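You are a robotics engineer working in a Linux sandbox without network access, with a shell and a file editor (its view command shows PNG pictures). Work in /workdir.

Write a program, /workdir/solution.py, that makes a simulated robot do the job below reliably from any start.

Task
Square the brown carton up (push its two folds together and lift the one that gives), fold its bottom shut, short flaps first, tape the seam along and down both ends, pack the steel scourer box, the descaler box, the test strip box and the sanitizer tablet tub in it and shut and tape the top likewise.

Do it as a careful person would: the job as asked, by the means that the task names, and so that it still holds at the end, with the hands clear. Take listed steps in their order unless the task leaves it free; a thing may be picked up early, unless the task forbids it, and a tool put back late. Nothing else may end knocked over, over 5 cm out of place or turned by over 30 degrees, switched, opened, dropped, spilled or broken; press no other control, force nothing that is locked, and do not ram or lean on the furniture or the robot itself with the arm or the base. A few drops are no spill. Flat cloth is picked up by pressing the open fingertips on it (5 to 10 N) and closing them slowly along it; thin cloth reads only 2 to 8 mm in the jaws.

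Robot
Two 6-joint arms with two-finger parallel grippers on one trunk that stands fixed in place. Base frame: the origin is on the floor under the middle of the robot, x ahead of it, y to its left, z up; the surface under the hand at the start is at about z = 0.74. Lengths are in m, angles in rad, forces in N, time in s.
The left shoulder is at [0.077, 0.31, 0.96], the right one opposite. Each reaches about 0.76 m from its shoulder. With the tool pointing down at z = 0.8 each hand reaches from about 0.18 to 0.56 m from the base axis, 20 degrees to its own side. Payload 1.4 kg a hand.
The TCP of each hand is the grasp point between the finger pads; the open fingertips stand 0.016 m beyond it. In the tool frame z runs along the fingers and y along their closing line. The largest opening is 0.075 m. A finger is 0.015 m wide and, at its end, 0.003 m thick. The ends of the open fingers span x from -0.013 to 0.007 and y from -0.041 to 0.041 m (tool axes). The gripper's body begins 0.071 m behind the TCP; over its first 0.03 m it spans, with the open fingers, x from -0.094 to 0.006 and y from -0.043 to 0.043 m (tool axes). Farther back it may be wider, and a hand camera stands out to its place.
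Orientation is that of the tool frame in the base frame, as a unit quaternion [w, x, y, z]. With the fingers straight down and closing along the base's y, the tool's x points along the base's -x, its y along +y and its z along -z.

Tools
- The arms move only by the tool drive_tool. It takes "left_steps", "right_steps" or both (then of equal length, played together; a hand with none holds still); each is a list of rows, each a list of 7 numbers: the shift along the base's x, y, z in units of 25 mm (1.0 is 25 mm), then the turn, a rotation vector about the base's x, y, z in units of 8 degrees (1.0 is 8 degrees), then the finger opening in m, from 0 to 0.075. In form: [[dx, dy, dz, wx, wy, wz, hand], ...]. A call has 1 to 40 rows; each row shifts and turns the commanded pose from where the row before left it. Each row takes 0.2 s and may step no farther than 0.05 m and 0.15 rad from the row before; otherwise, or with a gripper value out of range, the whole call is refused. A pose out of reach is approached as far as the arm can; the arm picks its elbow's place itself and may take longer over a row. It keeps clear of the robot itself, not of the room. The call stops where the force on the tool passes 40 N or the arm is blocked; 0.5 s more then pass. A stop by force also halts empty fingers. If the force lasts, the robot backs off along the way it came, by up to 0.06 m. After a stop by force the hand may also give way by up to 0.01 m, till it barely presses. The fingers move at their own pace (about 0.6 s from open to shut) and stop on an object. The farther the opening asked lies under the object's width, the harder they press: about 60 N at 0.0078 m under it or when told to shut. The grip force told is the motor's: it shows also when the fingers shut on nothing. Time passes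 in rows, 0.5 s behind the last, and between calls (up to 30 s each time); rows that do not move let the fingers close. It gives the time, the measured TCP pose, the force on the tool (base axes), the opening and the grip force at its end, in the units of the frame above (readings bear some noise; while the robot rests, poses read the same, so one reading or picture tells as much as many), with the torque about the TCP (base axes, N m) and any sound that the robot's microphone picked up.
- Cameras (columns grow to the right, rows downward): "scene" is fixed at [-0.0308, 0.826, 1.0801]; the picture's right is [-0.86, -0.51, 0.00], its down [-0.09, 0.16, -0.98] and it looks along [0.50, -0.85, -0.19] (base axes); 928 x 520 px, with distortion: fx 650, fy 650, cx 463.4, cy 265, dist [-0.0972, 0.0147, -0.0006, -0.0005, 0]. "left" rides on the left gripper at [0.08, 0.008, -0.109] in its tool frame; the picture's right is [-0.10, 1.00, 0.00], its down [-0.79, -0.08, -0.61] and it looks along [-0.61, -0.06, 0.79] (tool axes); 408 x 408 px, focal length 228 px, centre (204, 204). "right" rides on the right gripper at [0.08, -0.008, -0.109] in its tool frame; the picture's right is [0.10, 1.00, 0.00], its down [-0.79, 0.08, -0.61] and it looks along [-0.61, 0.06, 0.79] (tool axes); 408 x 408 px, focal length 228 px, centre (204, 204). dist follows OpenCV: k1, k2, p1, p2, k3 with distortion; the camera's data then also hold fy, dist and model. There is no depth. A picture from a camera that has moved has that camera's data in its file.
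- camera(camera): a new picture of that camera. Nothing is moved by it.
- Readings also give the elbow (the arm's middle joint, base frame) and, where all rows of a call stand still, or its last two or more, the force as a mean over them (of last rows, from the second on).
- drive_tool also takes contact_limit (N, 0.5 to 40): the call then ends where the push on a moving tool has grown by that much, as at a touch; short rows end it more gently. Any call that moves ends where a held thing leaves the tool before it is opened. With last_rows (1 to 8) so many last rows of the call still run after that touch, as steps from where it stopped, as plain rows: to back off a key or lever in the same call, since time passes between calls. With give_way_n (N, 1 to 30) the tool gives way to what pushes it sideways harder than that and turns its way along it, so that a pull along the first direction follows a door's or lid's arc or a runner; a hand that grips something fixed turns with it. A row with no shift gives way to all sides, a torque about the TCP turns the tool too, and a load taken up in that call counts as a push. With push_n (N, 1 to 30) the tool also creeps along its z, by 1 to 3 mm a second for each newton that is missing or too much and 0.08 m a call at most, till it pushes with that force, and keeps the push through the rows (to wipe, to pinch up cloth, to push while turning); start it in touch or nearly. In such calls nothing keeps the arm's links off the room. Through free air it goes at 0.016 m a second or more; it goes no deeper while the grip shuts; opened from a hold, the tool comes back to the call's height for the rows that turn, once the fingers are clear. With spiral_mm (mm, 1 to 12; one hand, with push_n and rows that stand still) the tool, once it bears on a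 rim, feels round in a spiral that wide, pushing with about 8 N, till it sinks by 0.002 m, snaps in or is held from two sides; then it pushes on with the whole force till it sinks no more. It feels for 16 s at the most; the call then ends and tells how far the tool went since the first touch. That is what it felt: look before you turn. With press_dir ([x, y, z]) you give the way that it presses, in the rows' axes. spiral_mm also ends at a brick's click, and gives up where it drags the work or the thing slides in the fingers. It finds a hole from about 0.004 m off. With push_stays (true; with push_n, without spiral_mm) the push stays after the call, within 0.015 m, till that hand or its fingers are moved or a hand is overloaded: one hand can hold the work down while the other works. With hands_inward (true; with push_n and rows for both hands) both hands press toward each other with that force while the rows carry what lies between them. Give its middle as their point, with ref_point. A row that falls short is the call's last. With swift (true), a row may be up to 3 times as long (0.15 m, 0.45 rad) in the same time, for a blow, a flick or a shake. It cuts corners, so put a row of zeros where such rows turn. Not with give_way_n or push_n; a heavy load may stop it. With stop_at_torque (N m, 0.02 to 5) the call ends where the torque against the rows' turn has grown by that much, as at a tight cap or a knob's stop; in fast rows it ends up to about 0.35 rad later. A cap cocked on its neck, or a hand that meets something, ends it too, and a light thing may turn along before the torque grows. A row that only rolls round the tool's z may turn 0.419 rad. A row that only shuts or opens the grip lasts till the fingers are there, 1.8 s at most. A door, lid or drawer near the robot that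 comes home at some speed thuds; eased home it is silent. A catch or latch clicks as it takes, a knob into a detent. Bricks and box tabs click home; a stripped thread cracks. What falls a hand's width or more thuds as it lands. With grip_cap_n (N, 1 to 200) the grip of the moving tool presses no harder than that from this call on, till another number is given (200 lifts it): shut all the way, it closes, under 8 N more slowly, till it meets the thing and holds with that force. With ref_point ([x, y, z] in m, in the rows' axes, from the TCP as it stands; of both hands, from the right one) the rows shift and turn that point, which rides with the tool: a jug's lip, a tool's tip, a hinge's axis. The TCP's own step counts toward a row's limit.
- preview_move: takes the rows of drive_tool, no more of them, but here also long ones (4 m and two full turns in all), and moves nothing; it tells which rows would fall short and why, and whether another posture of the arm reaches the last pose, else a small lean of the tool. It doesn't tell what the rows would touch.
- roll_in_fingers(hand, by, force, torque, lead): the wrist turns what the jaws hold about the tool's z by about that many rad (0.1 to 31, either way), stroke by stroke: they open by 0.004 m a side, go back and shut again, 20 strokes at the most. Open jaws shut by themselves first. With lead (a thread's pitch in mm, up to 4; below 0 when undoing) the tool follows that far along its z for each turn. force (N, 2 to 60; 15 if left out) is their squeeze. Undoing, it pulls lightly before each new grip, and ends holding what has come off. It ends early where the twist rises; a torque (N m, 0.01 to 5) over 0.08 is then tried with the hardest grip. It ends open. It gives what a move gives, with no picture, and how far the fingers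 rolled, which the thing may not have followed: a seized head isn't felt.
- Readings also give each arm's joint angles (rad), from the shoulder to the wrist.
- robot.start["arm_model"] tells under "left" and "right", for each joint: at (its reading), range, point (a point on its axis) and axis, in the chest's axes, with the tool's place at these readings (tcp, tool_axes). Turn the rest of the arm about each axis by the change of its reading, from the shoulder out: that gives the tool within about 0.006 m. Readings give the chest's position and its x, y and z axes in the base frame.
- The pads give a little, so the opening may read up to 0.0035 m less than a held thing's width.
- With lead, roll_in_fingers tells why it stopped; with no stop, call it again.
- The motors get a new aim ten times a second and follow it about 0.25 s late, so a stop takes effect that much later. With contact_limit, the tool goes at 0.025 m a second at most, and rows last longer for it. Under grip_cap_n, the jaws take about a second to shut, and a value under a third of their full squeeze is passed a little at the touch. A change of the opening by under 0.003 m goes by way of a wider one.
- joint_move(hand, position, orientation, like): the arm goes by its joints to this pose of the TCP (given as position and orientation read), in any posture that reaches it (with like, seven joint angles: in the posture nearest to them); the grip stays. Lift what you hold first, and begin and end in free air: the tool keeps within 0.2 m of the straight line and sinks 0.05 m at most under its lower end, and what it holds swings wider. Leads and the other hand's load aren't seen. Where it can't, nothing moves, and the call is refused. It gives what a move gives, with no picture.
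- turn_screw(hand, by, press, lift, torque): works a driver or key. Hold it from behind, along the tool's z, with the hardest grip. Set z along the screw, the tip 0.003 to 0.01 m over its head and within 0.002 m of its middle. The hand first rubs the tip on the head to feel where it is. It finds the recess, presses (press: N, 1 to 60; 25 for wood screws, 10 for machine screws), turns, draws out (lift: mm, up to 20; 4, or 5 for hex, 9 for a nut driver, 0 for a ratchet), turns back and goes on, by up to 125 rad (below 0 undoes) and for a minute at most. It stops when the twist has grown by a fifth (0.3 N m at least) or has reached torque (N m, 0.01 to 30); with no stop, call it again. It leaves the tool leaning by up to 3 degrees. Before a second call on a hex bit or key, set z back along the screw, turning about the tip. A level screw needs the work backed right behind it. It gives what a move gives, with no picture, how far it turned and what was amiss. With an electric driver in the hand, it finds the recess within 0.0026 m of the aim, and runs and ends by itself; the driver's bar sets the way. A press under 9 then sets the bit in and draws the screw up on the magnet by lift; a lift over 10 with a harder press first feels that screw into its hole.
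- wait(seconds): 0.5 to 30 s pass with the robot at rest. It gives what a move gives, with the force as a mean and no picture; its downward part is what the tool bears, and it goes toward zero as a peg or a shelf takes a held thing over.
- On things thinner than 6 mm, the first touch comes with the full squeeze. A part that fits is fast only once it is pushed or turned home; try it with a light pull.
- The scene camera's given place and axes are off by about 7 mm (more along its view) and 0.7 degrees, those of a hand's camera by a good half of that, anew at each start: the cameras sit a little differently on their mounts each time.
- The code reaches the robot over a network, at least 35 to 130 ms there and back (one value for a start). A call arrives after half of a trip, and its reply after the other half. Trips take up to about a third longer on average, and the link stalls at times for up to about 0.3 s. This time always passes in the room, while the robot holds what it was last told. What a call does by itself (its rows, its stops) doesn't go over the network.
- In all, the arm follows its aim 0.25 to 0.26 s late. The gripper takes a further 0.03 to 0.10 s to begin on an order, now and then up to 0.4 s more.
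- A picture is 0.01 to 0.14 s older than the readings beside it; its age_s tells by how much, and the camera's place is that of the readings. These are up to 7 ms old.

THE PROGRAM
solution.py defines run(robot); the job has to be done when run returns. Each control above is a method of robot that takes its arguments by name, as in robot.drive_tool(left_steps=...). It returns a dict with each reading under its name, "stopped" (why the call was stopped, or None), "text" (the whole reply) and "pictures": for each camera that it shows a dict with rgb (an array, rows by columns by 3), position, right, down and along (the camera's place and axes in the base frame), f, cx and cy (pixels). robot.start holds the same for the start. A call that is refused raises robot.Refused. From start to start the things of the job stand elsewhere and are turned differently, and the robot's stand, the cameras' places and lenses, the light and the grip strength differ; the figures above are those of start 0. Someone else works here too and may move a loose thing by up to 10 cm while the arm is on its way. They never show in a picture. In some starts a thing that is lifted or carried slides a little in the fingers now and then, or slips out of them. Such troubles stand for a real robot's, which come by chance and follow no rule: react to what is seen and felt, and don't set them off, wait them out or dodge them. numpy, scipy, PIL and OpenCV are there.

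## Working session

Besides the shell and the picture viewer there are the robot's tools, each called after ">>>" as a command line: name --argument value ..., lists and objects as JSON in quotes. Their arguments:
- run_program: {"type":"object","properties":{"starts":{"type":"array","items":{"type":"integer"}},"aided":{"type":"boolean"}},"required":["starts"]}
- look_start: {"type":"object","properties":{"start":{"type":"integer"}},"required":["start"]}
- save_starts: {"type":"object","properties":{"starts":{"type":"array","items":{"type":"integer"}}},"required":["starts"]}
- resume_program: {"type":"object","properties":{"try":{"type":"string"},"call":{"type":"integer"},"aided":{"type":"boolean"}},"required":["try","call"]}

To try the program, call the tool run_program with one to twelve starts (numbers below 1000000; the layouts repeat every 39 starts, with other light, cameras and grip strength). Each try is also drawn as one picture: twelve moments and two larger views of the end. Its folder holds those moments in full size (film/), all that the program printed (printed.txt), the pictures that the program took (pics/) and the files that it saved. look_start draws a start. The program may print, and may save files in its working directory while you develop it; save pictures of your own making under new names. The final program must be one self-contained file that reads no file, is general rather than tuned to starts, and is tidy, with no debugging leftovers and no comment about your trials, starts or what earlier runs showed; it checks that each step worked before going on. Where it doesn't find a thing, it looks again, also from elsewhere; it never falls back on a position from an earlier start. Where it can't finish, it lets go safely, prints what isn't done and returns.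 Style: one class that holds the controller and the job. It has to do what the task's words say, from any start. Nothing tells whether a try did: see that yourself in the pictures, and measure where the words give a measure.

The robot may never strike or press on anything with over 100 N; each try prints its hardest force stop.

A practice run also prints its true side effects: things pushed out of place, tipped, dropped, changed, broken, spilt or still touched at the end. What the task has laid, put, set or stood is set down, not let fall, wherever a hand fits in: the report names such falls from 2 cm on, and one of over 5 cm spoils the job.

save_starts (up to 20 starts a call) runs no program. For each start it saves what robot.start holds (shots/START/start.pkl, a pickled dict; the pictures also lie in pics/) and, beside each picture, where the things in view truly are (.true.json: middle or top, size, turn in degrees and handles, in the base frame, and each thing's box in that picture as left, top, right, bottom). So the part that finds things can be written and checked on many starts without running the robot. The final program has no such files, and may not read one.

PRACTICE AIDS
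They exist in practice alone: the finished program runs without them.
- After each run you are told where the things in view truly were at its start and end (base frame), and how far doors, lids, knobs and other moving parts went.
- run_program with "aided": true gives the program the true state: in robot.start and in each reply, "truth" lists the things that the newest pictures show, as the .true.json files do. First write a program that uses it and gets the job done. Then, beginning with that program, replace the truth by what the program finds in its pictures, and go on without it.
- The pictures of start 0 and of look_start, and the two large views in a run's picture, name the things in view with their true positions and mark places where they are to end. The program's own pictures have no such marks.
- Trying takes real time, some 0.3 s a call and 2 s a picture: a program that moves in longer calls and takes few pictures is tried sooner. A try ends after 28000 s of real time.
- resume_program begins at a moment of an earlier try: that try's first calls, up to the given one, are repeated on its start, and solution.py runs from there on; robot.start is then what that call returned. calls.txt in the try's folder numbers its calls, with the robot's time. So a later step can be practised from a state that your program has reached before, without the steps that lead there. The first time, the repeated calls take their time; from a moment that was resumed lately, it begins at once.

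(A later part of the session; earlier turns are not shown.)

>>> run_program --starts '[8,23,16,9]' --aided true

```text
start 8: the program ran to its end; ended at 212 s after 109 calls; force stops 0; side effects: none; picture: runs/084_start8/film.png
truly, at the start (base frame, m): brown carton middle [0.39, -0.165, 0.742], turned -90.0 degrees; steel scourer box middle [0.263, 0.018, 0.762], turned 106.0 degrees; brown carton inside top [0.34, -0.165, 0.828], turned -90.0 degrees; descaler box middle [0.454, 0.034, 0.758], turned -130.0 degrees; test strip box middle [0.321, 0.119, 0.753], turned -21.0 degrees; sanitizer tablet tub middle [0.557, 0.027, 0.762], turned -147.0 degrees; brown carton front bottom flap middle [0.291, -0.165, 0.742], turned to 0.0 degrees (shut 90.0, open 0.0); brown carton left bottom flap middle [0.295, -0.13, 0.749], turned to 0.0 degrees (shut 90.0, open 0.0); brown carton back bottom flap middle [0.291, -0.335, 0.752], turned to 0.0 degrees (shut 90.0, open 0.0); brown carton left wall middle [0.39, -0.13, 0.749], turned to 2.0 degrees (shut 90.0, open 0.0); brown carton back wall middle [0.39, -0.335, 0.752], turned to 178.0 degrees (shut 90.0, open 0.0); brown carton front top flap middle [0.489, -0.165, 0.742], turned to 0.0 degrees (shut 90.0, open 0.0); brown carton left top flap middle [0.485, -0.13, 0.749], turned to 0.0 degrees (shut 90.0, open 0.0); brown carton back top flap middle [0.489, -0.335, 0.752], turned to 0.0 degrees (shut 90.0, open 0.0); blue tea towel middle [0.382, 0.302, 0.764], its own corners [[0.32, 0.398, 0.742], [0.338, 0.267, 0.741], [0.362, 0.2, 0.742], [0.518, 0.381, 0.742]], 27% lying open; red tape gun middle [0.399, -0.54, 0.769], turned 0.0 degrees
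truly, at the end (base frame, m): brown carton middle [0.384, -0.128, 0.764], turned -94.0 degrees; steel scourer box middle [0.26, 0.033, 0.762], turned 102.0 degrees; descaler box middle [0.454, 0.034, 0.758], turned -130.0 degrees; test strip box middle [0.321, 0.119, 0.753], turned -21.0 degrees; sanitizer tablet tub middle [0.557, 0.027, 0.762], turned -147.0 degrees; brown carton back bottom flap middle [0.284, -0.181, 0.928], turned to 0.3 degrees (shut 90.0, open 0.0); brown carton back wall middle [0.382, -0.188, 0.927], turned to 100.5 degrees (shut 90.0, open 0.0); brown carton right bottom flap middle [0.279, -0.272, 0.825], turned to -1.4 degrees (shut 90.0, open 0.0); brown carton back top flap middle [0.481, -0.196, 0.925], turned to -0.3 degrees (shut 90.0, open 0.0); brown carton right wall middle [0.374, -0.278, 0.824], turned to 79.5 degrees (shut 90.0, open 0.0); brown carton left bottom flap middle [0.298, -0.032, 0.868], turned to 0.7 degrees (shut 90.0, open 0.0); brown carton left wall middle [0.392, -0.039, 0.867], turned to 79.5 degrees (shut 90.0, open 0.0); brown carton front bottom flap middle [0.285, -0.121, 0.767], turned to 1.9 degrees (shut 90.0, open 0.0); brown carton left top flap middle [0.487, -0.046, 0.865], turned to -0.0 degrees (shut 90.0, open 0.0); blue tea towel middle [0.382, 0.302, 0.764], its own corners [[0.32, 0.398, 0.742], [0.338, 0.267, 0.741], [0.362, 0.2, 0.742], [0.518, 0.381, 0.742]], 27% lying open
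truly, parts that move: brown carton front bottom flap turns from 90 (shut) to 0 (open) degrees: 0 at the start, 0 to 7.2 on the way, 1.9 at the end; brown carton left bottom flap turns from 90 (shut) to 0 (open) degrees: 0 at the start, -0.8 to 0.7 on the way, 0.7 at the end; brown carton back bottom flap turns from 90 (shut) to 0 (open) degrees: 0 at the start, 0 to 0.3 on the way, 0.3 at the end; brown carton left wall turns from 90 (shut) to 0 (open) degrees: 2 at the start, 2 to 135 on the way, 79.5 at the end; brown carton back wall turns from 90 (shut) to 0 (open) degrees: 178 at the start, 45 to 178 on the way, 100.5 at the end; brown carton front top flap turns from 90 (shut) to 0 (open) degrees: 0 at the start, 0 to 0.8 on the way, 0.8 at the end; brown carton left top flap turns from 90 (shut) to 0 (open) degrees: 0 at the start, 0 to 0 on the way, -0 at the end; brown carton back top flap turns from 90 (shut) to 0 (open) degrees: 0 at the start, -0.3 to 0 on the way, -0.3 at the end
Trouble: cut.
END 109 laying the tape gun ready Failed('the carton cannot be made out')

start 23: the program ran to its end; ended at 345 s after 183 calls; force stops 0; side effects: carton front bottom is still touched; picture: runs/084_start23/film.png
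truly, at the start (base frame, m): steel scourer box middle [0.319, 0.073, 0.762], turned 4.0 degrees; brown carton inside top [0.315, -0.145, 0.828], turned -79.0 degrees; descaler box middle [0.52, 0.099, 0.758], turned -98.0 degrees; test strip box middle [0.418, 0.117, 0.753], turned -82.0 degrees; sanitizer tablet tub middle [0.61, 0.065, 0.762], turned 38.0 degrees; blue tea towel middle [0.432, 0.352, 0.764], its own corners [[0.37, 0.448, 0.742], [0.387, 0.317, 0.741], [0.412, 0.251, 0.742], [0.568, 0.432, 0.742]], 27% lying open; brown carton left bottom flap middle [0.263, -0.119, 0.749], turned to 0.0 degrees (shut 90.0, open 0.0); brown carton front bottom flap middle [0.266, -0.155, 0.742], turned to 0.0 degrees (shut 90.0, open 0.0); brown carton left wall middle [0.356, -0.101, 0.749], turned to 2.0 degrees (shut 90.0, open 0.0); brown carton back bottom flap middle [0.299, -0.321, 0.752], turned to 0.0 degrees (shut 90.0, open 0.0); brown carton left top flap middle [0.45, -0.083, 0.749], turned to 0.0 degrees (shut 90.0, open 0.0); brown carton back wall middle [0.396, -0.302, 0.752], turned to 178.0 degrees (shut 90.0, open 0.0); brown carton front top flap middle [0.46, -0.116, 0.742], turned to 0.0 degrees (shut 90.0, open 0.0); brown carton right bottom flap middle [0.31, -0.355, 0.745], turned to -0.0 degrees (shut 90.0, open 0.0); brown carton right wall middle [0.403, -0.337, 0.745], turned to 2.0 degrees (shut 90.0, open 0.0); brown carton back top flap middle [0.493, -0.283, 0.752], turned to 0.0 degrees (shut 90.0, open 0.0)
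truly, at the end (base frame, m): brown carton inside top [0.277, 0.071, 0.86], turned -75.0 degrees; descaler box middle [0.522, 0.109, 0.758], turned -105.0 degrees; sanitizer tablet tub middle [0.61, 0.065, 0.762], turned 38.0 degrees; brown carton back bottom flap middle [0.27, -0.086, 0.78], turned to 0.0 degrees (shut 90.0, open 0.0); brown carton back wall middle [0.366, -0.062, 0.783], turned to 165.6 degrees (shut 90.0, open 0.0); brown carton right bottom flap middle [0.283, -0.115, 0.747], turned to 0.2 degrees (shut 90.0, open 0.0); brown carton right wall middle [0.375, -0.092, 0.75], turned to 14.4 degrees (shut 90.0, open 0.0); brown carton left wall middle [0.314, 0.134, 0.811], turned to 14.5 degrees (shut 90.0, open 0.0); brown carton left bottom flap middle [0.223, 0.11, 0.806], turned to 0.8 degrees (shut 90.0, open 0.0); brown carton back top flap middle [0.461, -0.037, 0.787], turned to -0.0 degrees (shut 90.0, open 0.0); brown carton left top flap middle [0.406, 0.157, 0.814], turned to -0.0 degrees (shut 90.0, open 0.0); brown carton right top flap middle [0.467, -0.068, 0.754], turned to 0.3 degrees (shut 90.0, open 0.0); brown carton front bottom flap middle [0.228, 0.08, 0.771], turned to -3.3 degrees (shut 90.0, open 0.0); brown carton front top flap middle [0.419, 0.128, 0.781], turned to 0.3 degrees (shut 90.0, open 0.0)
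truly, parts that move: brown carton left bottom flap turns from 90 (shut) to 0 (open) degrees: 0 at the start, -0.1 to 0.8 on the way, 0.8 at the end; brown carton front bottom flap turns from 90 (shut) to 0 (open) degrees: 0 at the start, -3.3 to 0.5 on the way, -3.3 at the end; brown carton left wall turns from 90 (shut) to 0 (open) degrees: 2 at the start, 2 to 67.5 on the way, 14.5 at the end; brown carton back bottom flap turns from 90 (shut) to 0 (open) degrees: 0 at the start, 0 to 0 on the way, 0 at the end; brown carton left top flap turns from 90 (shut) to 0 (open) degrees: 0 at the start, -0.1 to 0 on the way, -0 at the end; brown carton back wall turns from 90 (shut) to 0 (open) degrees: 178 at the start, 112.5 to 178 on the way, 165.6 at the end; brown carton front top flap turns from 90 (shut) to 0 (open) degrees: 0 at the start, 0 to 0.5 on the way, 0.3 at the end; brown carton right bottom flap turns from 90 (shut) to 0 (open) degrees: -0 at the start, -0 to 0.4 on the way, 0.2 at the end
Trouble: cut.
85 square_up Trouble: the fold does not give.
140 square_up Trouble: the fold does not give.
END 183 laying the tape gun ready Failed('the carton cannot be made out')

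start 16: the program ran to its end; ended at 264 s after 149 calls; force stops 0; side effects: none; picture: runs/084_start16/film.png
truly, at the start (base frame, m): brown carton middle [0.468, -0.086, 0.742], turned -83.0 degrees; steel scourer box middle [0.255, -0.062, 0.762], turned 60.0 degrees; brown carton inside top [0.419, -0.092, 0.828], turned -83.0 degrees; descaler box middle [0.629, 0.106, 0.758], turned 1.0 degrees; test strip box middle [0.274, 0.116, 0.753], turned 153.0 degrees; sanitizer tablet tub middle [0.525, 0.151, 0.762], turned 75.0 degrees; brown carton back bottom flap middle [0.39, -0.266, 0.752], turned to 0.0 degrees (shut 90.0, open 0.0); brown carton front bottom flap middle [0.37, -0.098, 0.742], turned to 0.0 degrees (shut 90.0, open 0.0); brown carton left bottom flap middle [0.369, -0.062, 0.749], turned to 0.0 degrees (shut 90.0, open 0.0); brown carton back wall middle [0.488, -0.254, 0.752], turned to 178.0 degrees (shut 90.0, open 0.0); brown carton left wall middle [0.464, -0.051, 0.749], turned to 2.0 degrees (shut 90.0, open 0.0); blue tea towel middle [0.382, 0.352, 0.764], its own corners [[0.32, 0.448, 0.742], [0.338, 0.317, 0.741], [0.362, 0.25, 0.742], [0.518, 0.431, 0.742]], 27% lying open; brown carton back top flap middle [0.586, -0.243, 0.752], turned to 0.0 degrees (shut 90.0, open 0.0); brown carton front top flap middle [0.566, -0.074, 0.742], turned to 0.0 degrees (shut 90.0, open 0.0); brown carton left top flap middle [0.558, -0.039, 0.749], turned to 0.0 degrees (shut 90.0, open 0.0); red tape gun middle [0.472, -0.453, 0.769], turned 5.0 degrees
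truly, at the end (base frame, m): brown carton middle [0.454, -0.086, 0.742], turned -81.0 degrees; steel scourer box middle [0.255, -0.062, 0.762], turned 60.0 degrees; descaler box middle [0.629, 0.106, 0.758], turned 1.0 degrees; test strip box middle [0.274, 0.116, 0.753], turned 153.0 degrees; sanitizer tablet tub middle [0.525, 0.151, 0.762], turned 75.0 degrees; brown carton back bottom flap middle [0.355, -0.095, 0.915], turned to 0.2 degrees (shut 90.0, open 0.0); brown carton back wall middle [0.453, -0.079, 0.915], turned to 87.4 degrees (shut 90.0, open 0.0); brown carton right bottom flap middle [0.38, -0.218, 0.828], turned to 0.3 degrees (shut 90.0, open 0.0); brown carton left wall middle [0.434, 0.038, 0.829], turned to 92.6 degrees (shut 90.0, open 0.0); brown carton left bottom flap middle [0.34, 0.022, 0.829], turned to 0.2 degrees (shut 90.0, open 0.0); brown carton left top flap middle [0.528, 0.053, 0.829], turned to 0.2 degrees (shut 90.0, open 0.0); brown carton right wall middle [0.473, -0.203, 0.829], turned to 92.6 degrees (shut 90.0, open 0.0); brown carton back top flap middle [0.551, -0.062, 0.915], turned to 0.2 degrees (shut 90.0, open 0.0); brown carton front bottom flap middle [0.357, -0.103, 0.742], turned to 0.0 degrees (shut 90.0, open 0.0); blue tea towel middle [0.382, 0.352, 0.764], its own corners [[0.32, 0.448, 0.742], [0.338, 0.317, 0.741], [0.362, 0.25, 0.742], [0.518, 0.431, 0.742]], 27% lying open; brown carton right top flap middle [0.567, -0.187, 0.828], turned to 0.0 degrees (shut 90.0, open 0.0)
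truly, parts that move: brown carton back bottom flap turns from 90 (shut) to 0 (open) degrees: 0 at the start, 0 to 0.2 on the way, 0.2 at the end; brown carton front bottom flap turns from 90 (shut) to 0 (open) degrees: 0 at the start, 0 to 0 on the way, 0 at the end; brown carton left bottom flap turns from 90 (shut) to 0 (open) degrees: 0 at the start, 0 to 0.2 on the way, 0.2 at the end; brown carton back wall turns from 90 (shut) to 0 (open) degrees: 178 at the start, 45 to 178 on the way, 87.4 at the end; brown carton left wall turns from 90 (shut) to 0 (open) degrees: 2 at the start, 2 to 135 on the way, 92.6 at the end; brown carton back top flap turns from 90 (shut) to 0 (open) degrees: 0 at the start, 0 to 0.2 on the way, 0.2 at the end; brown carton front top flap turns from 90 (shut) to 0 (open) degrees: 0 at the start, 0 to 0 on the way, 0 at the end; brown carton left top flap turns from 90 (shut) to 0 (open) degrees: 0 at the start, 0 to 0.3 on the way, 0.2 at the end
35 stand_gun Trouble: a move was stopped (stopped in row 2 (right hand): the held thing left the tool; the commanded pose is now the measured one).
Trouble: cut.
done 149

start 9: the program ran to its end; ended at 193 s after 95 calls; force stops 0; side effects: none; picture: runs/084_start9/film.png
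truly, at the start (base frame, m): brown carton middle [0.479, -0.122, 0.742], turned -93.0 degrees; steel scourer box middle [0.326, 0.113, 0.762], turned 102.0 degrees; brown carton inside top [0.429, -0.119, 0.828], turned -93.0 degrees; descaler box middle [0.714, 0.029, 0.758], turned -22.0 degrees; test strip box middle [0.433, 0.109, 0.753], turned 174.0 degrees; sanitizer tablet tub middle [0.568, 0.116, 0.762], turned -48.0 degrees; brown carton front bottom flap middle [0.38, -0.116, 0.742], turned to 0.0 degrees (shut 90.0, open 0.0); brown carton left bottom flap middle [0.386, -0.082, 0.749], turned to 0.0 degrees (shut 90.0, open 0.0); brown carton back bottom flap middle [0.37, -0.286, 0.752], turned to 0.0 degrees (shut 90.0, open 0.0); brown carton right bottom flap middle [0.372, -0.321, 0.745], turned to -0.0 degrees (shut 90.0, open 0.0); brown carton left wall middle [0.481, -0.087, 0.749], turned to 2.0 degrees (shut 90.0, open 0.0); brown carton back wall middle [0.469, -0.292, 0.752], turned to 178.0 degrees (shut 90.0, open 0.0); brown carton right wall middle [0.467, -0.327, 0.745], turned to 2.0 degrees (shut 90.0, open 0.0); blue tea towel middle [0.432, 0.352, 0.764], its own corners [[0.37, 0.448, 0.742], [0.388, 0.317, 0.741], [0.412, 0.25, 0.742], [0.568, 0.431, 0.742]], 27% lying open; brown carton front top flap middle [0.577, -0.128, 0.742], turned to 0.0 degrees (shut 90.0, open 0.0); brown carton left top flap middle [0.575, -0.093, 0.749], turned to 0.0 degrees (shut 90.0, open 0.0)
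truly, at the end (base frame, m): brown carton middle [0.475, -0.144, 0.742], turned -94.0 degrees; steel scourer box middle [0.326, 0.113, 0.762], turned 102.0 degrees; descaler box middle [0.714, 0.029, 0.758], turned -22.0 degrees; test strip box middle [0.433, 0.109, 0.753], turned 174.0 degrees; sanitizer tablet tub middle [0.568, 0.116, 0.762], turned -48.0 degrees; brown carton back bottom flap middle [0.377, -0.129, 0.915], turned to 0.0 degrees (shut 90.0, open 0.0); brown carton back wall middle [0.475, -0.135, 0.915], turned to 87.3 degrees (shut 90.0, open 0.0); brown carton right bottom flap middle [0.372, -0.255, 0.828], turned to -0.0 degrees (shut 90.0, open 0.0); brown carton left bottom flap middle [0.388, -0.012, 0.829], turned to 0.0 degrees (shut 90.0, open 0.0); brown carton left wall middle [0.483, -0.018, 0.829], turned to 92.7 degrees (shut 90.0, open 0.0); brown carton right wall middle [0.467, -0.261, 0.829], turned to 92.7 degrees (shut 90.0, open 0.0); brown carton left top flap middle [0.578, -0.024, 0.829], turned to 0.0 degrees (shut 90.0, open 0.0); brown carton back top flap middle [0.574, -0.142, 0.915], turned to 0.0 degrees (shut 90.0, open 0.0); brown carton front bottom flap middle [0.376, -0.137, 0.742], turned to 1.0 degrees (shut 90.0, open 0.0); brown carton right top flap middle [0.561, -0.267, 0.828], turned to -0.0 degrees (shut 90.0, open 0.0); blue tea towel middle [0.432, 0.352, 0.764], its own corners [[0.37, 0.448, 0.742], [0.388, 0.317, 0.741], [0.412, 0.25, 0.742], [0.568, 0.431, 0.742]], 27% lying open
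truly, parts that move: brown carton front bottom flap turns from 90 (shut) to 0 (open) degrees: 0 at the start, 0 to 1 on the way, 1 at the end; brown carton left bottom flap turns from 90 (shut) to 0 (open) degrees: 0 at the start, 0 to 0 on the way, 0 at the end; brown carton back bottom flap turns from 90 (shut) to 0 (open) degrees: 0 at the start, 0 to 0 on the way, 0 at the end; brown carton right bottom flap turns from 90 (shut) to 0 (open) degrees: -0 at the start, -0 to -0 on the way, -0 at the end; brown carton left wall turns from 90 (shut) to 0 (open) degrees: 2 at the start, 2 to 135 on the way, 92.7 at the end; brown carton back wall turns from 90 (shut) to 0 (open) degrees: 178 at the start, 45 to 178 on the way, 87.3 at the end; brown carton right wall turns from 90 (shut) to 0 (open) degrees: 2 at the start, 2 to 135 on the way, 92.7 at the end; brown carton front top flap turns from 90 (shut) to 0 (open) degrees: 0 at the start, 0 to 0 on the way, 0 at the end
done 95
```

```bash
cd /workdir; for s in 8 23 16 9; do echo "=== $s"; sed -n '/CK 2/,$p' runs/084_start$s/log.txt | cut -c1-150 | grep -v "square_up 1[3-9]\|square_up 1 2\|plan "; done
```

```text
=== 8
CK 2 36 t=84
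   40 carton True 0 0.97 0.3s at [392, -248] [-90, -90, 2] [1, 0, 0, 0] moved [-1, 0] 0
   40    true: err [2, 2] [0, 0] z 1 {}
   52 seat True h [11] l [-9, 0, 0] r [-4, -3, -1] z [-3]
   53 press_open 6 8 l [1, -5, 2] r [-5, 3, -4]
   54 press_open 8 11 l [1, -2, 1] r [-2, 1, -2]
   63 carton True 0 0.86 1.3s at [382, -224] [-94, -90, -13] [1, -2, 1, -1] moved [-10, 24] -4
   63    true: err [1, 3] [1, -23] z 7 {'left wall': 10}
   72 seat False h [11] l [-9, -1, 1] r [-31, -5, 1] z [0]
   78 seat False h [9] l [-9, -1, 1] r [-26, -3, -1] z [0]
   87 seat True h [7] l [-9, -2, 0] r [-16, -5, -5] z [-2]
   88 press_open 6 8 l [-9, -10, 5] r [7, 2, -3]
   89 press_open 8 11 l [-9, -7, 1] r [6, -5, -2]
   90 square_up 11 12 l [-9, -6, 1] r [5, -7, -1]
   91 square_up 12 13 l [-9, -6, 1] r [4, -7, 1]
   100 square_up 20 None l [-3, 0, -2] r [4, 9, 5]
   105 carton False 0 0.49 1.2s at [388, -141] [-94, -90, 90] [1, -2, 1, -1] moved [0, 0] 0
   105    true: err [5, 17] [0, 10] z 18 {'left wall': 80}
   109 carton False 0 0.37 2.3s at [388, -141] [-94, -90, 90] [1, -2, 1, -1] moved [0, 0] 0
   109    true: err [5, 17] [0, 10] z 18 {'left wall': 80}
Traceback (most recent call last):
  File "solution.py", line 2244, in run
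    try: script(j); print('done', j.robot.n)
         ~~~~~~^^^
  File "solution.py", line 2258, in script
    j.square()
    ~~~~~~~~^^
  File "solution.py", line 1981, in square
    self.find_carton(*(dict(corner=rad(angle)) for angle in (2, 14, 30, 55, 75, 88)))
    ~~~~~~~~~~~~~~~~^^^^^^^^^^^^^^^^^^^^^^^^^^^^^^^^^^^^^^^^^^^^^^^^^^^^^^^^^^^^^^^^^
  File "solution.py", line 1124, in find_carton
    raise Failed('the carton cannot be made out')
<run_path>.Failed: the carton cannot be made out

=== 23
CK 2 36 t=84
   40 carton True 0 0.96 0.3s at [377, -211] [-78, -90, 2] [1, 1, 1, 1] moved [-1, 0] 0
   40    true: err [-2, 8] [1, 0] z 1 {}
   50 seat True h [13] l [-9, 0, -1] r [-5, 0, 0] z [-3]
   51 press_open 3 8 l [1, -1, 2] r [-4, 3, -8]
   52 press_open 8 11 l [-2, 0, 0] r [-4, -2, -6]
   53 cut 11 12 l [-2, 1, -1] r [-1, -4, -4]
   62 carton True 0 0.98 1.2s at [394, -180] [-75, -90, 3] [0, 2, 1, 0] moved [16, 30] 3
   62    true: err [-2, 11] [1, -1] z 0 {'left wall': 4}
   65 drag 1 None l [-1, 0, -2]
   69 item steel sc True find_items [309, 119] 3  moved [2, -3] err [-1, 12] 0
   73 carton True 0 0.99 0.3s at [395, -181] [-75, -90, 4] [0, 2, 1, 0] moved [1, 0] 0
   73    true: err [-1, 10] [1, 0] z 0 {'left wall': 4}
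   82 seat True h [13] l [-11, -1, -2] r [-10, -2, -5] z [-3]
   83 press_open 3 8 l [0, 0, 3] r [-6, 4, -3]
   84 press_open 8 11 l [-2, 0, 0] r [-11, 16, -4]
   85 press_open 0 None l [-2, 0, 0] r [-11, 11, 3]
   85 FAILED square_up the fold does not give [('square_up', 1293), ('press_open', 1275)]
   94 carton True 0 0.99 1.0s at [402, -161] [-75, -90, 10] [0, 3, 1, 0] moved [7, 20] 0
   94    true: err [-1, 11] [0, 0] z 0 {'left wall': 10}
   103 seat False h [35] l [-10, -1, -1] r [-39, -6, 4] z [2]
   112 seat False h [33] l [-11, -1, -1] r [-42, -4, 2] z [2]
   121 seat False h [31] l [-11, -1, -1] r [-42, -6, -2] z [0]
   130 seat False h [29] l [-11, -1, -1] r [-41, -6, -4] z [1]
   139 seat False h [27] l [-11, -1, -1] r [-42, -5, -6] z [1]
   140 FAILED square_up the fold does not give [('square_up', 1293), ('press_open', 1275)]
   149 carton True 0 0.99 1.2s at [401, -161] [-75, -90, 5] [0, 3, 1, 1] moved [-1, 0] 0
   149    true: err [-1, 10] [1, 0] z 0 {'left wall': 5}
   161 seat True h [18] l [-12, -1, -2] r [-9, -3, -3] z [-3]
   162 press_open 6 8 l [4, -1, 2] r [-1, 3, -7]
   163 press_open 8 11 l [1, 0, 0] r [-1, 0, -3]
   164 square_up 11 12 l [0, -1, 0] r [-6, 13, -7]
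   165 square_up 12 13 l [1, 0, 0] r [-7, 12, -8]
   174 square_up 20 None l [0, 0, 0] r [-4, 1, -7]
   179 carton False 0 0.46 1.3s at [379, -79] [-75, -90, 90] [0, 3, 1, 1] moved [0, 0] 0
   179    true: err [35, -100] [0, 76] z 13 {'left wall': 14}
   183 carton False 0 0.47 1.9s at [379, -79] [-75, -90, 90] [0, 3, 1, 1] moved [0, 0] 0
   183    true: err [35, -100] [0, 76] z 13 {'left wall': 14}
Traceback (most recent call last):
  File "solution.py", line 2244, in run
    try: script(j); print('done', j.robot.n)
         ~~~~~~^^^
  File "solution.py", line 2258, in script
    j.square()
    ~~~~~~~~^^
  File "solution.py", line 1981, in square
    self.find_carton(*(dict(corner=rad(angle)) for angle in (2, 14, 30, 55, 75, 88)))
    ~~~~~~~~~~~~~~~~^^^^^^^^^^^^^^^^^^^^^^^^^^^^^^^^^^^^^^^^^^^^^^^^^^^^^^^^^^^^^^^^^
  File "solution.py", line 1124, in find_carton
    raise Failed('the carton cannot be made out')
<run_path>.Failed: the carton cannot be made out

=== 16
CK 2 71 t=128
   75 carton True 0 0.97 0.2s at [477, -168] [-83, -90, 2] [0, 3, 0, 1] moved [-1, 1] 0
   75    true: err [-1, 2] [0, 0] z 1 {}
   87 seat True h [10] l [-8, -2, -1] r [-4, -2, -5] z [-6]
   88 press_open 6 8 l [1, -5, 2] r [-2, 2, -12]
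   89 press_open 8 11 l [1, 0, 0] r [6, -17, -11]
   90 press_open 0 None l [2, 0, 0] r [-7, -1, -3]
   99 seat True h [12] l [0, 1, 0] r [-1, 0, 2] z [-5]
   100 press_open 6 8 l [1, -4, 2] r [0, 2, -9]
   101 press_open 8 11 l [2, -1, 1] r [-5, -5, -7]
   102 cut 11 12 l [2, 0, 0] r [-4, -6, -3]
   111 carton True 0 0.95 1.3s at [471, -138] [-80, -90, 7] [0, 0, 0, 0] moved [-7, 31] 3
   111    true: err [1, 4] [0, 0] z 0 {'left wall': 7}
   122 seat False h [26] l [-8, 0, 0] r [-40, -4, 1] z [-2]
   131 seat True h [24] l [-8, 0, 0] r [-4, -3, -2] z [-2]
   132 press_open 6 8 l [0, -3, 1] r [-3, 3, -3]
   133 press_open 8 11 l [1, -1, 0] r [-5, -4, -5]
   134 square_up 11 12 l [2, 0, 0] r [-4, -8, -4]
   135 square_up 12 13 l [1, -1, -1] r [-2, -6, -1]
   144 square_up 20 None l [0, 0, -1] r [-4, 4, -3]
   149 carton True 0 0.85 1.3s at [454, -80] [-81, -90, 93] [0, 5, 1, 1] moved [-3, -26] 0
   149    true: err [1, 2] [0, 0] z 0 {'left wall': 93}
=== 9
CK 2 38 t=82
   42 carton True 0 0.99 0.3s at [475, -206] [-94, -90, 2] [1, 0, 1, 1] moved [0, 1] 0
   42    true: err [1, 1] [-1, 0] z 1 {}
   54 seat True h [10] l [-6, -1, -1] r [-4, -1, -3] z [-4]
   55 press_open 6 8 l [0, -5, 2] r [-3, 3, -7]
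   56 press_open 8 11 l [0, -2, 1] r [3, -17, -9]
   57 press_open 0 None l [2, -1, 1] r [-5, 0, -3]
   65 seat True h [12] l [1, 1, 0] r [0, -1, 2] z [-3]
   66 press_open 6 8 l [-1, -5, 2] r [-1, 3, -8]
   67 press_open 8 11 l [0, -2, 2] r [3, -17, -8]
   68 press_open 0 None l [1, 0, 1] r [-7, -1, -2]
   77 seat True h [13] l [0, 0, 1] r [-1, 0, 2] z [-2]
   78 press_open 6 8 l [-1, -5, 2] r [-1, 2, -8]
   79 press_open 8 11 l [0, -1, 1] r [-5, -3, -6]
   80 square_up 11 12 l [0, 0, 0] r [-3, -3, -3]
   81 square_up 12 13 l [0, 0, 0] r [-4, -2, 0]
   90 square_up 20 None l [-3, 2, -2] r [-2, 5, -2]
   95 carton True 0 0.8 1.1s at [476, -138] [-94, -90, 94] [0, 0, 1, 1] moved [-5, -16] 0
   95    true: err [1, 2] [0, 1] z 0 {'left wall': 93}
```

```bash
cd /workdir && cp solution_082.py solution.py && wc solution.py && python3 -c "import ast;ast.parse(open('solution.py').read());print('ok')" && grep -nE "open\(|pickle|truth|imwrite|\.save\(|np\.load|start [0-9]+|trial|run 0" solution.py | head -30; grep -nE "^class |^def " solution.py
```

```text
  2088  14231 113742 solution.py
ok
1246:    def press_open(self, paths, k):
1282:            self.press_open(paths, 2 if shift > 0.003 else 5)
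82:def turn(vector):
86:def turn_vector(matrix):
90:def axis_turn(axis, angle):
103:def rad(degrees):
107:def unit(v):
111:def heading(a):
115:def frame(z, x):
122:def other(hand):
126:def arm_base(hand):
130:def forward(hand, joints):
143:def inverse(hand, p, R):
160:def jacobian(hand, a, at):
169:def friction(a):
175:def arm_balls(hand, joints, openings, held):
187:def distances(points, others):
193:def gaps(points, slabs):
204:def block(centre, size, axes=np.eye(3)):
209:def slab(corner, a, b, c):
214:def drum(centre, radius, height):
218:def carton_slabs(corner, bottom, top):
238:def carton_model(x, y, yaw, roll, corner, bottom, top):
244:def upper_end(state):
248:def flat_carton(x, y, yaw):
252:def pairs(long, short):
257:def gun_frame(x, y, yaw, roll=0):
263:def gun_slabs(*pose):
269:def gun_reds(x, y, yaw, roll=0, side=1):
278:def item_pieces(size, x, y, yaw):
285:def leaflet(x, y, yaw):
291:def pointing(way, dip, swing=0, roll=0):
296:def blend(ends, f):
312:def project(view, points, eye=None):
318:def on_plane(view, pixels, height):
325:def in_sight(view, points):
331:def sample(image, pixels, **options):
335:def tint(view, colour):
346:def outline(view, pieces, eye=None, step=5):
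370:def on_edges(pieces, places):
375:def find_edges(view, colour, pixels, normals, reach):
388:def contrast(views, colour, pieces, shifts, grid):
405:def silhouette(view, pieces):
413:def overreach(views, colour, pieces):
418:def search(views, colour, shape, middle, extent, grid, yaws):
427:def fit_outline(views, colour, scene, guess, leeway, reaches):
456:def fit_shape(views, colour, shape, guess, leeway, reaches=(8, 4, 3), sway=0):
472:def search_carton(views, state):
481:def fit_carton(views, state, reaches, sway=0):
496:def patches(view, name):
506:def side_seen(view, *pose):
511:def likeness(view, *pose):
522:def fallen_guns(views):
537:def shows_tape(views, points, across):
547:def find_fingertips(view):
569:class Failed(Exception):
573:class CartonJob:
2087:def run(robot):
```

```bash
cd /workdir && ls -d */ | head -30; ls tries 2>/dev/null | tail -25; find . -path '*082*' -name '*.py' | head; md5sum solution.py solution_082.py; sed -n 1,30p solution.py; tail -8 solution.py; grep -n "print(" solution.py
```

```text
__pycache__/
dev/
pics/
runs/
shots/
src/
src_old_0050/
src_old_0110/
src_old_0230/
src_old_0345/
src_old_0420/
src_old_0555/
src_old_0612/
src_old_1820/
src_old_1900/
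src_old_2215/
start0/
tmp/
./solution_082.py
./runs/082_start47/solution.py
./runs/082_start52/solution.py
./runs/082_start65/solution.py
./runs/082_start49/solution.py
./runs/082_start57/solution.py
./runs/082_start50/solution.py
./runs/082_start62/solution.py
./runs/082_start55/solution.py
./runs/082_start63/solution.py
9d0beb69cf5ee631fec80f2e46f477c0  solution.py
9d0beb69cf5ee631fec80f2e46f477c0  solution_082.py
import contextlib
import functools
import itertools
import re

import cv2
import numpy as np
from scipy.ndimage import binary_fill_holes, map_coordinates
from scipy.optimize import least_squares
from scipy.spatial.transform import Rotation

SIDE = {'left': 1, 'right': -1}
TABLE = 0.74
UP = np.array([0, 0, 1.0])
DOWN = np.diag([-1.0, 1, -1])
CORNERS = np.array(list(itertools.product((0, 1.0), repeat=3)))

# Arm: link frames, joint limits, joint stiffness (N m / rad) and the lag that friction causes (rad).
FLANGE = np.array([[0, 0, 1], [0, 1, 0], [-1, 0, 0.0]])
WRIST_TO_TCP = np.array([0.044, 0, 0.1663])
LOW = np.array([-2.5, -1.536, 0.3, -1.536, -1.536, -2.059])
HIGH = np.array([2.5, 2.059, 3.054, 1.536, 1.536, 2.059])
LEVER = np.array([0.45, 0.45, 0.35, 0.25, 0.18, 0.06])
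STIFFNESS = np.array([80, 80, 80, 10, 10, 10.0])
LAG = np.radians([0.22, 0.1, 0.62, 0.8, 0.8, 0.72])
OPEN = 0.075
TIP = np.array([0.005, 0, 0.016])
OUTER_TIP = TIP - [0, OPEN / 2, 0]
CAMERA = np.array([0.08, 0, -0.109])

                    self.attempt(self.return_gun)
                self.attempt(self.park, *SIDE)
                return
        print('The carton is packed, shut and taped.')


def run(robot):
    CartonJob(robot).work()
1952:            print(f'Trouble: {failure}.')
2078:                print(f'Giving up: {failure}. Not done:', '; '.join(name for name, *_ in stages[k:]) + '.')
2084:        print('The carton is packed, shut and taped.')
```

```bash
cd /workdir && md5sum solution.py runs/082_start47/solution.py runs/082_start62/solution.py; for s in 47 48 49 50 52 55 57 58 60 62 63 65; do echo "== $s"; grep -E "Trouble|Giving up|packed, shut" runs/082_start$s/printed.txt | cut -c1-170; done; ls runs | tail -12
```

```text
9d0beb69cf5ee631fec80f2e46f477c0  solution.py
9d0beb69cf5ee631fec80f2e46f477c0  runs/082_start47/solution.py
9d0beb69cf5ee631fec80f2e46f477c0  runs/082_start62/solution.py
== 47
The carton is packed, shut and taped.
== 48
The carton is packed, shut and taped.
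== 49
Trouble: a move was stopped (stopped in row 1 (right hand): the force on the tool passed its limit at 40 N (the readings are from after the stop); the commanded pose is n
The carton is packed, shut and taped.
== 50
Trouble: the flat carton cannot be made out.
The carton is packed, shut and taped.
== 52
Trouble: the descaler box is not where it was.
Trouble: a move was stopped (stopped in row 9 (right hand): the held thing left the tool; the commanded pose is now the measured one).
Trouble: a move was stopped (stopped in row 12 (right hand): the held thing left the tool; the commanded pose is now the measured one).
Trouble: a move was stopped (stopped in row 1 (right hand): the held thing left the tool; the commanded pose is now the measured one).
The carton is packed, shut and taped.
== 55
Trouble: a move was stopped (stopped in row 1 (left hand): the arm was blocked; the commanded pose is now the measured one).
The carton is packed, shut and taped.
== 57
The carton is packed, shut and taped.
== 58
Trouble: a move was stopped (stopped in row 24 (right hand): the held thing left the tool; the commanded pose is now the measured one).
Trouble: a move was stopped (stopped in row 2 (right hand): the held thing left the tool; the commanded pose is now the measured one).
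Trouble: a move was stopped (stopped in row 4 (right hand): the held thing left the tool; the commanded pose is now the measured one).
The carton is packed, shut and taped.
== 60
Trouble: a move was stopped (stopped in row 25 (right hand): the held thing left the tool; the commanded pose is now the measured one).
Trouble: tape is missing on the seam.
The carton is packed, shut and taped.
== 62
Trouble: the fold does not give.
Trouble: a move was stopped (stopped in row 11 (left hand): the arm was blocked (hand on something outside); the commanded pose is now the measured one).
Trouble: a move was stopped (stopped in row 5 (left hand): the arm was blocked (hand on something outside); the commanded pose is now the measured one).
Giving up: the carton cannot be made out. Not done: squaring the carton up; turning its bottom up; folding its bottom shut; taping its bottom; standing it upright; packin
== 63
The carton is packed, shut and taped.
== 65
Trouble: the test strip box is not where it was.
The carton is packed, shut and taped.
082_start58
082_start60
082_start62
082_start63
082_start65
083_start50
083_start62
083_start65
084_start16
084_start23
084_start8
084_start9
```

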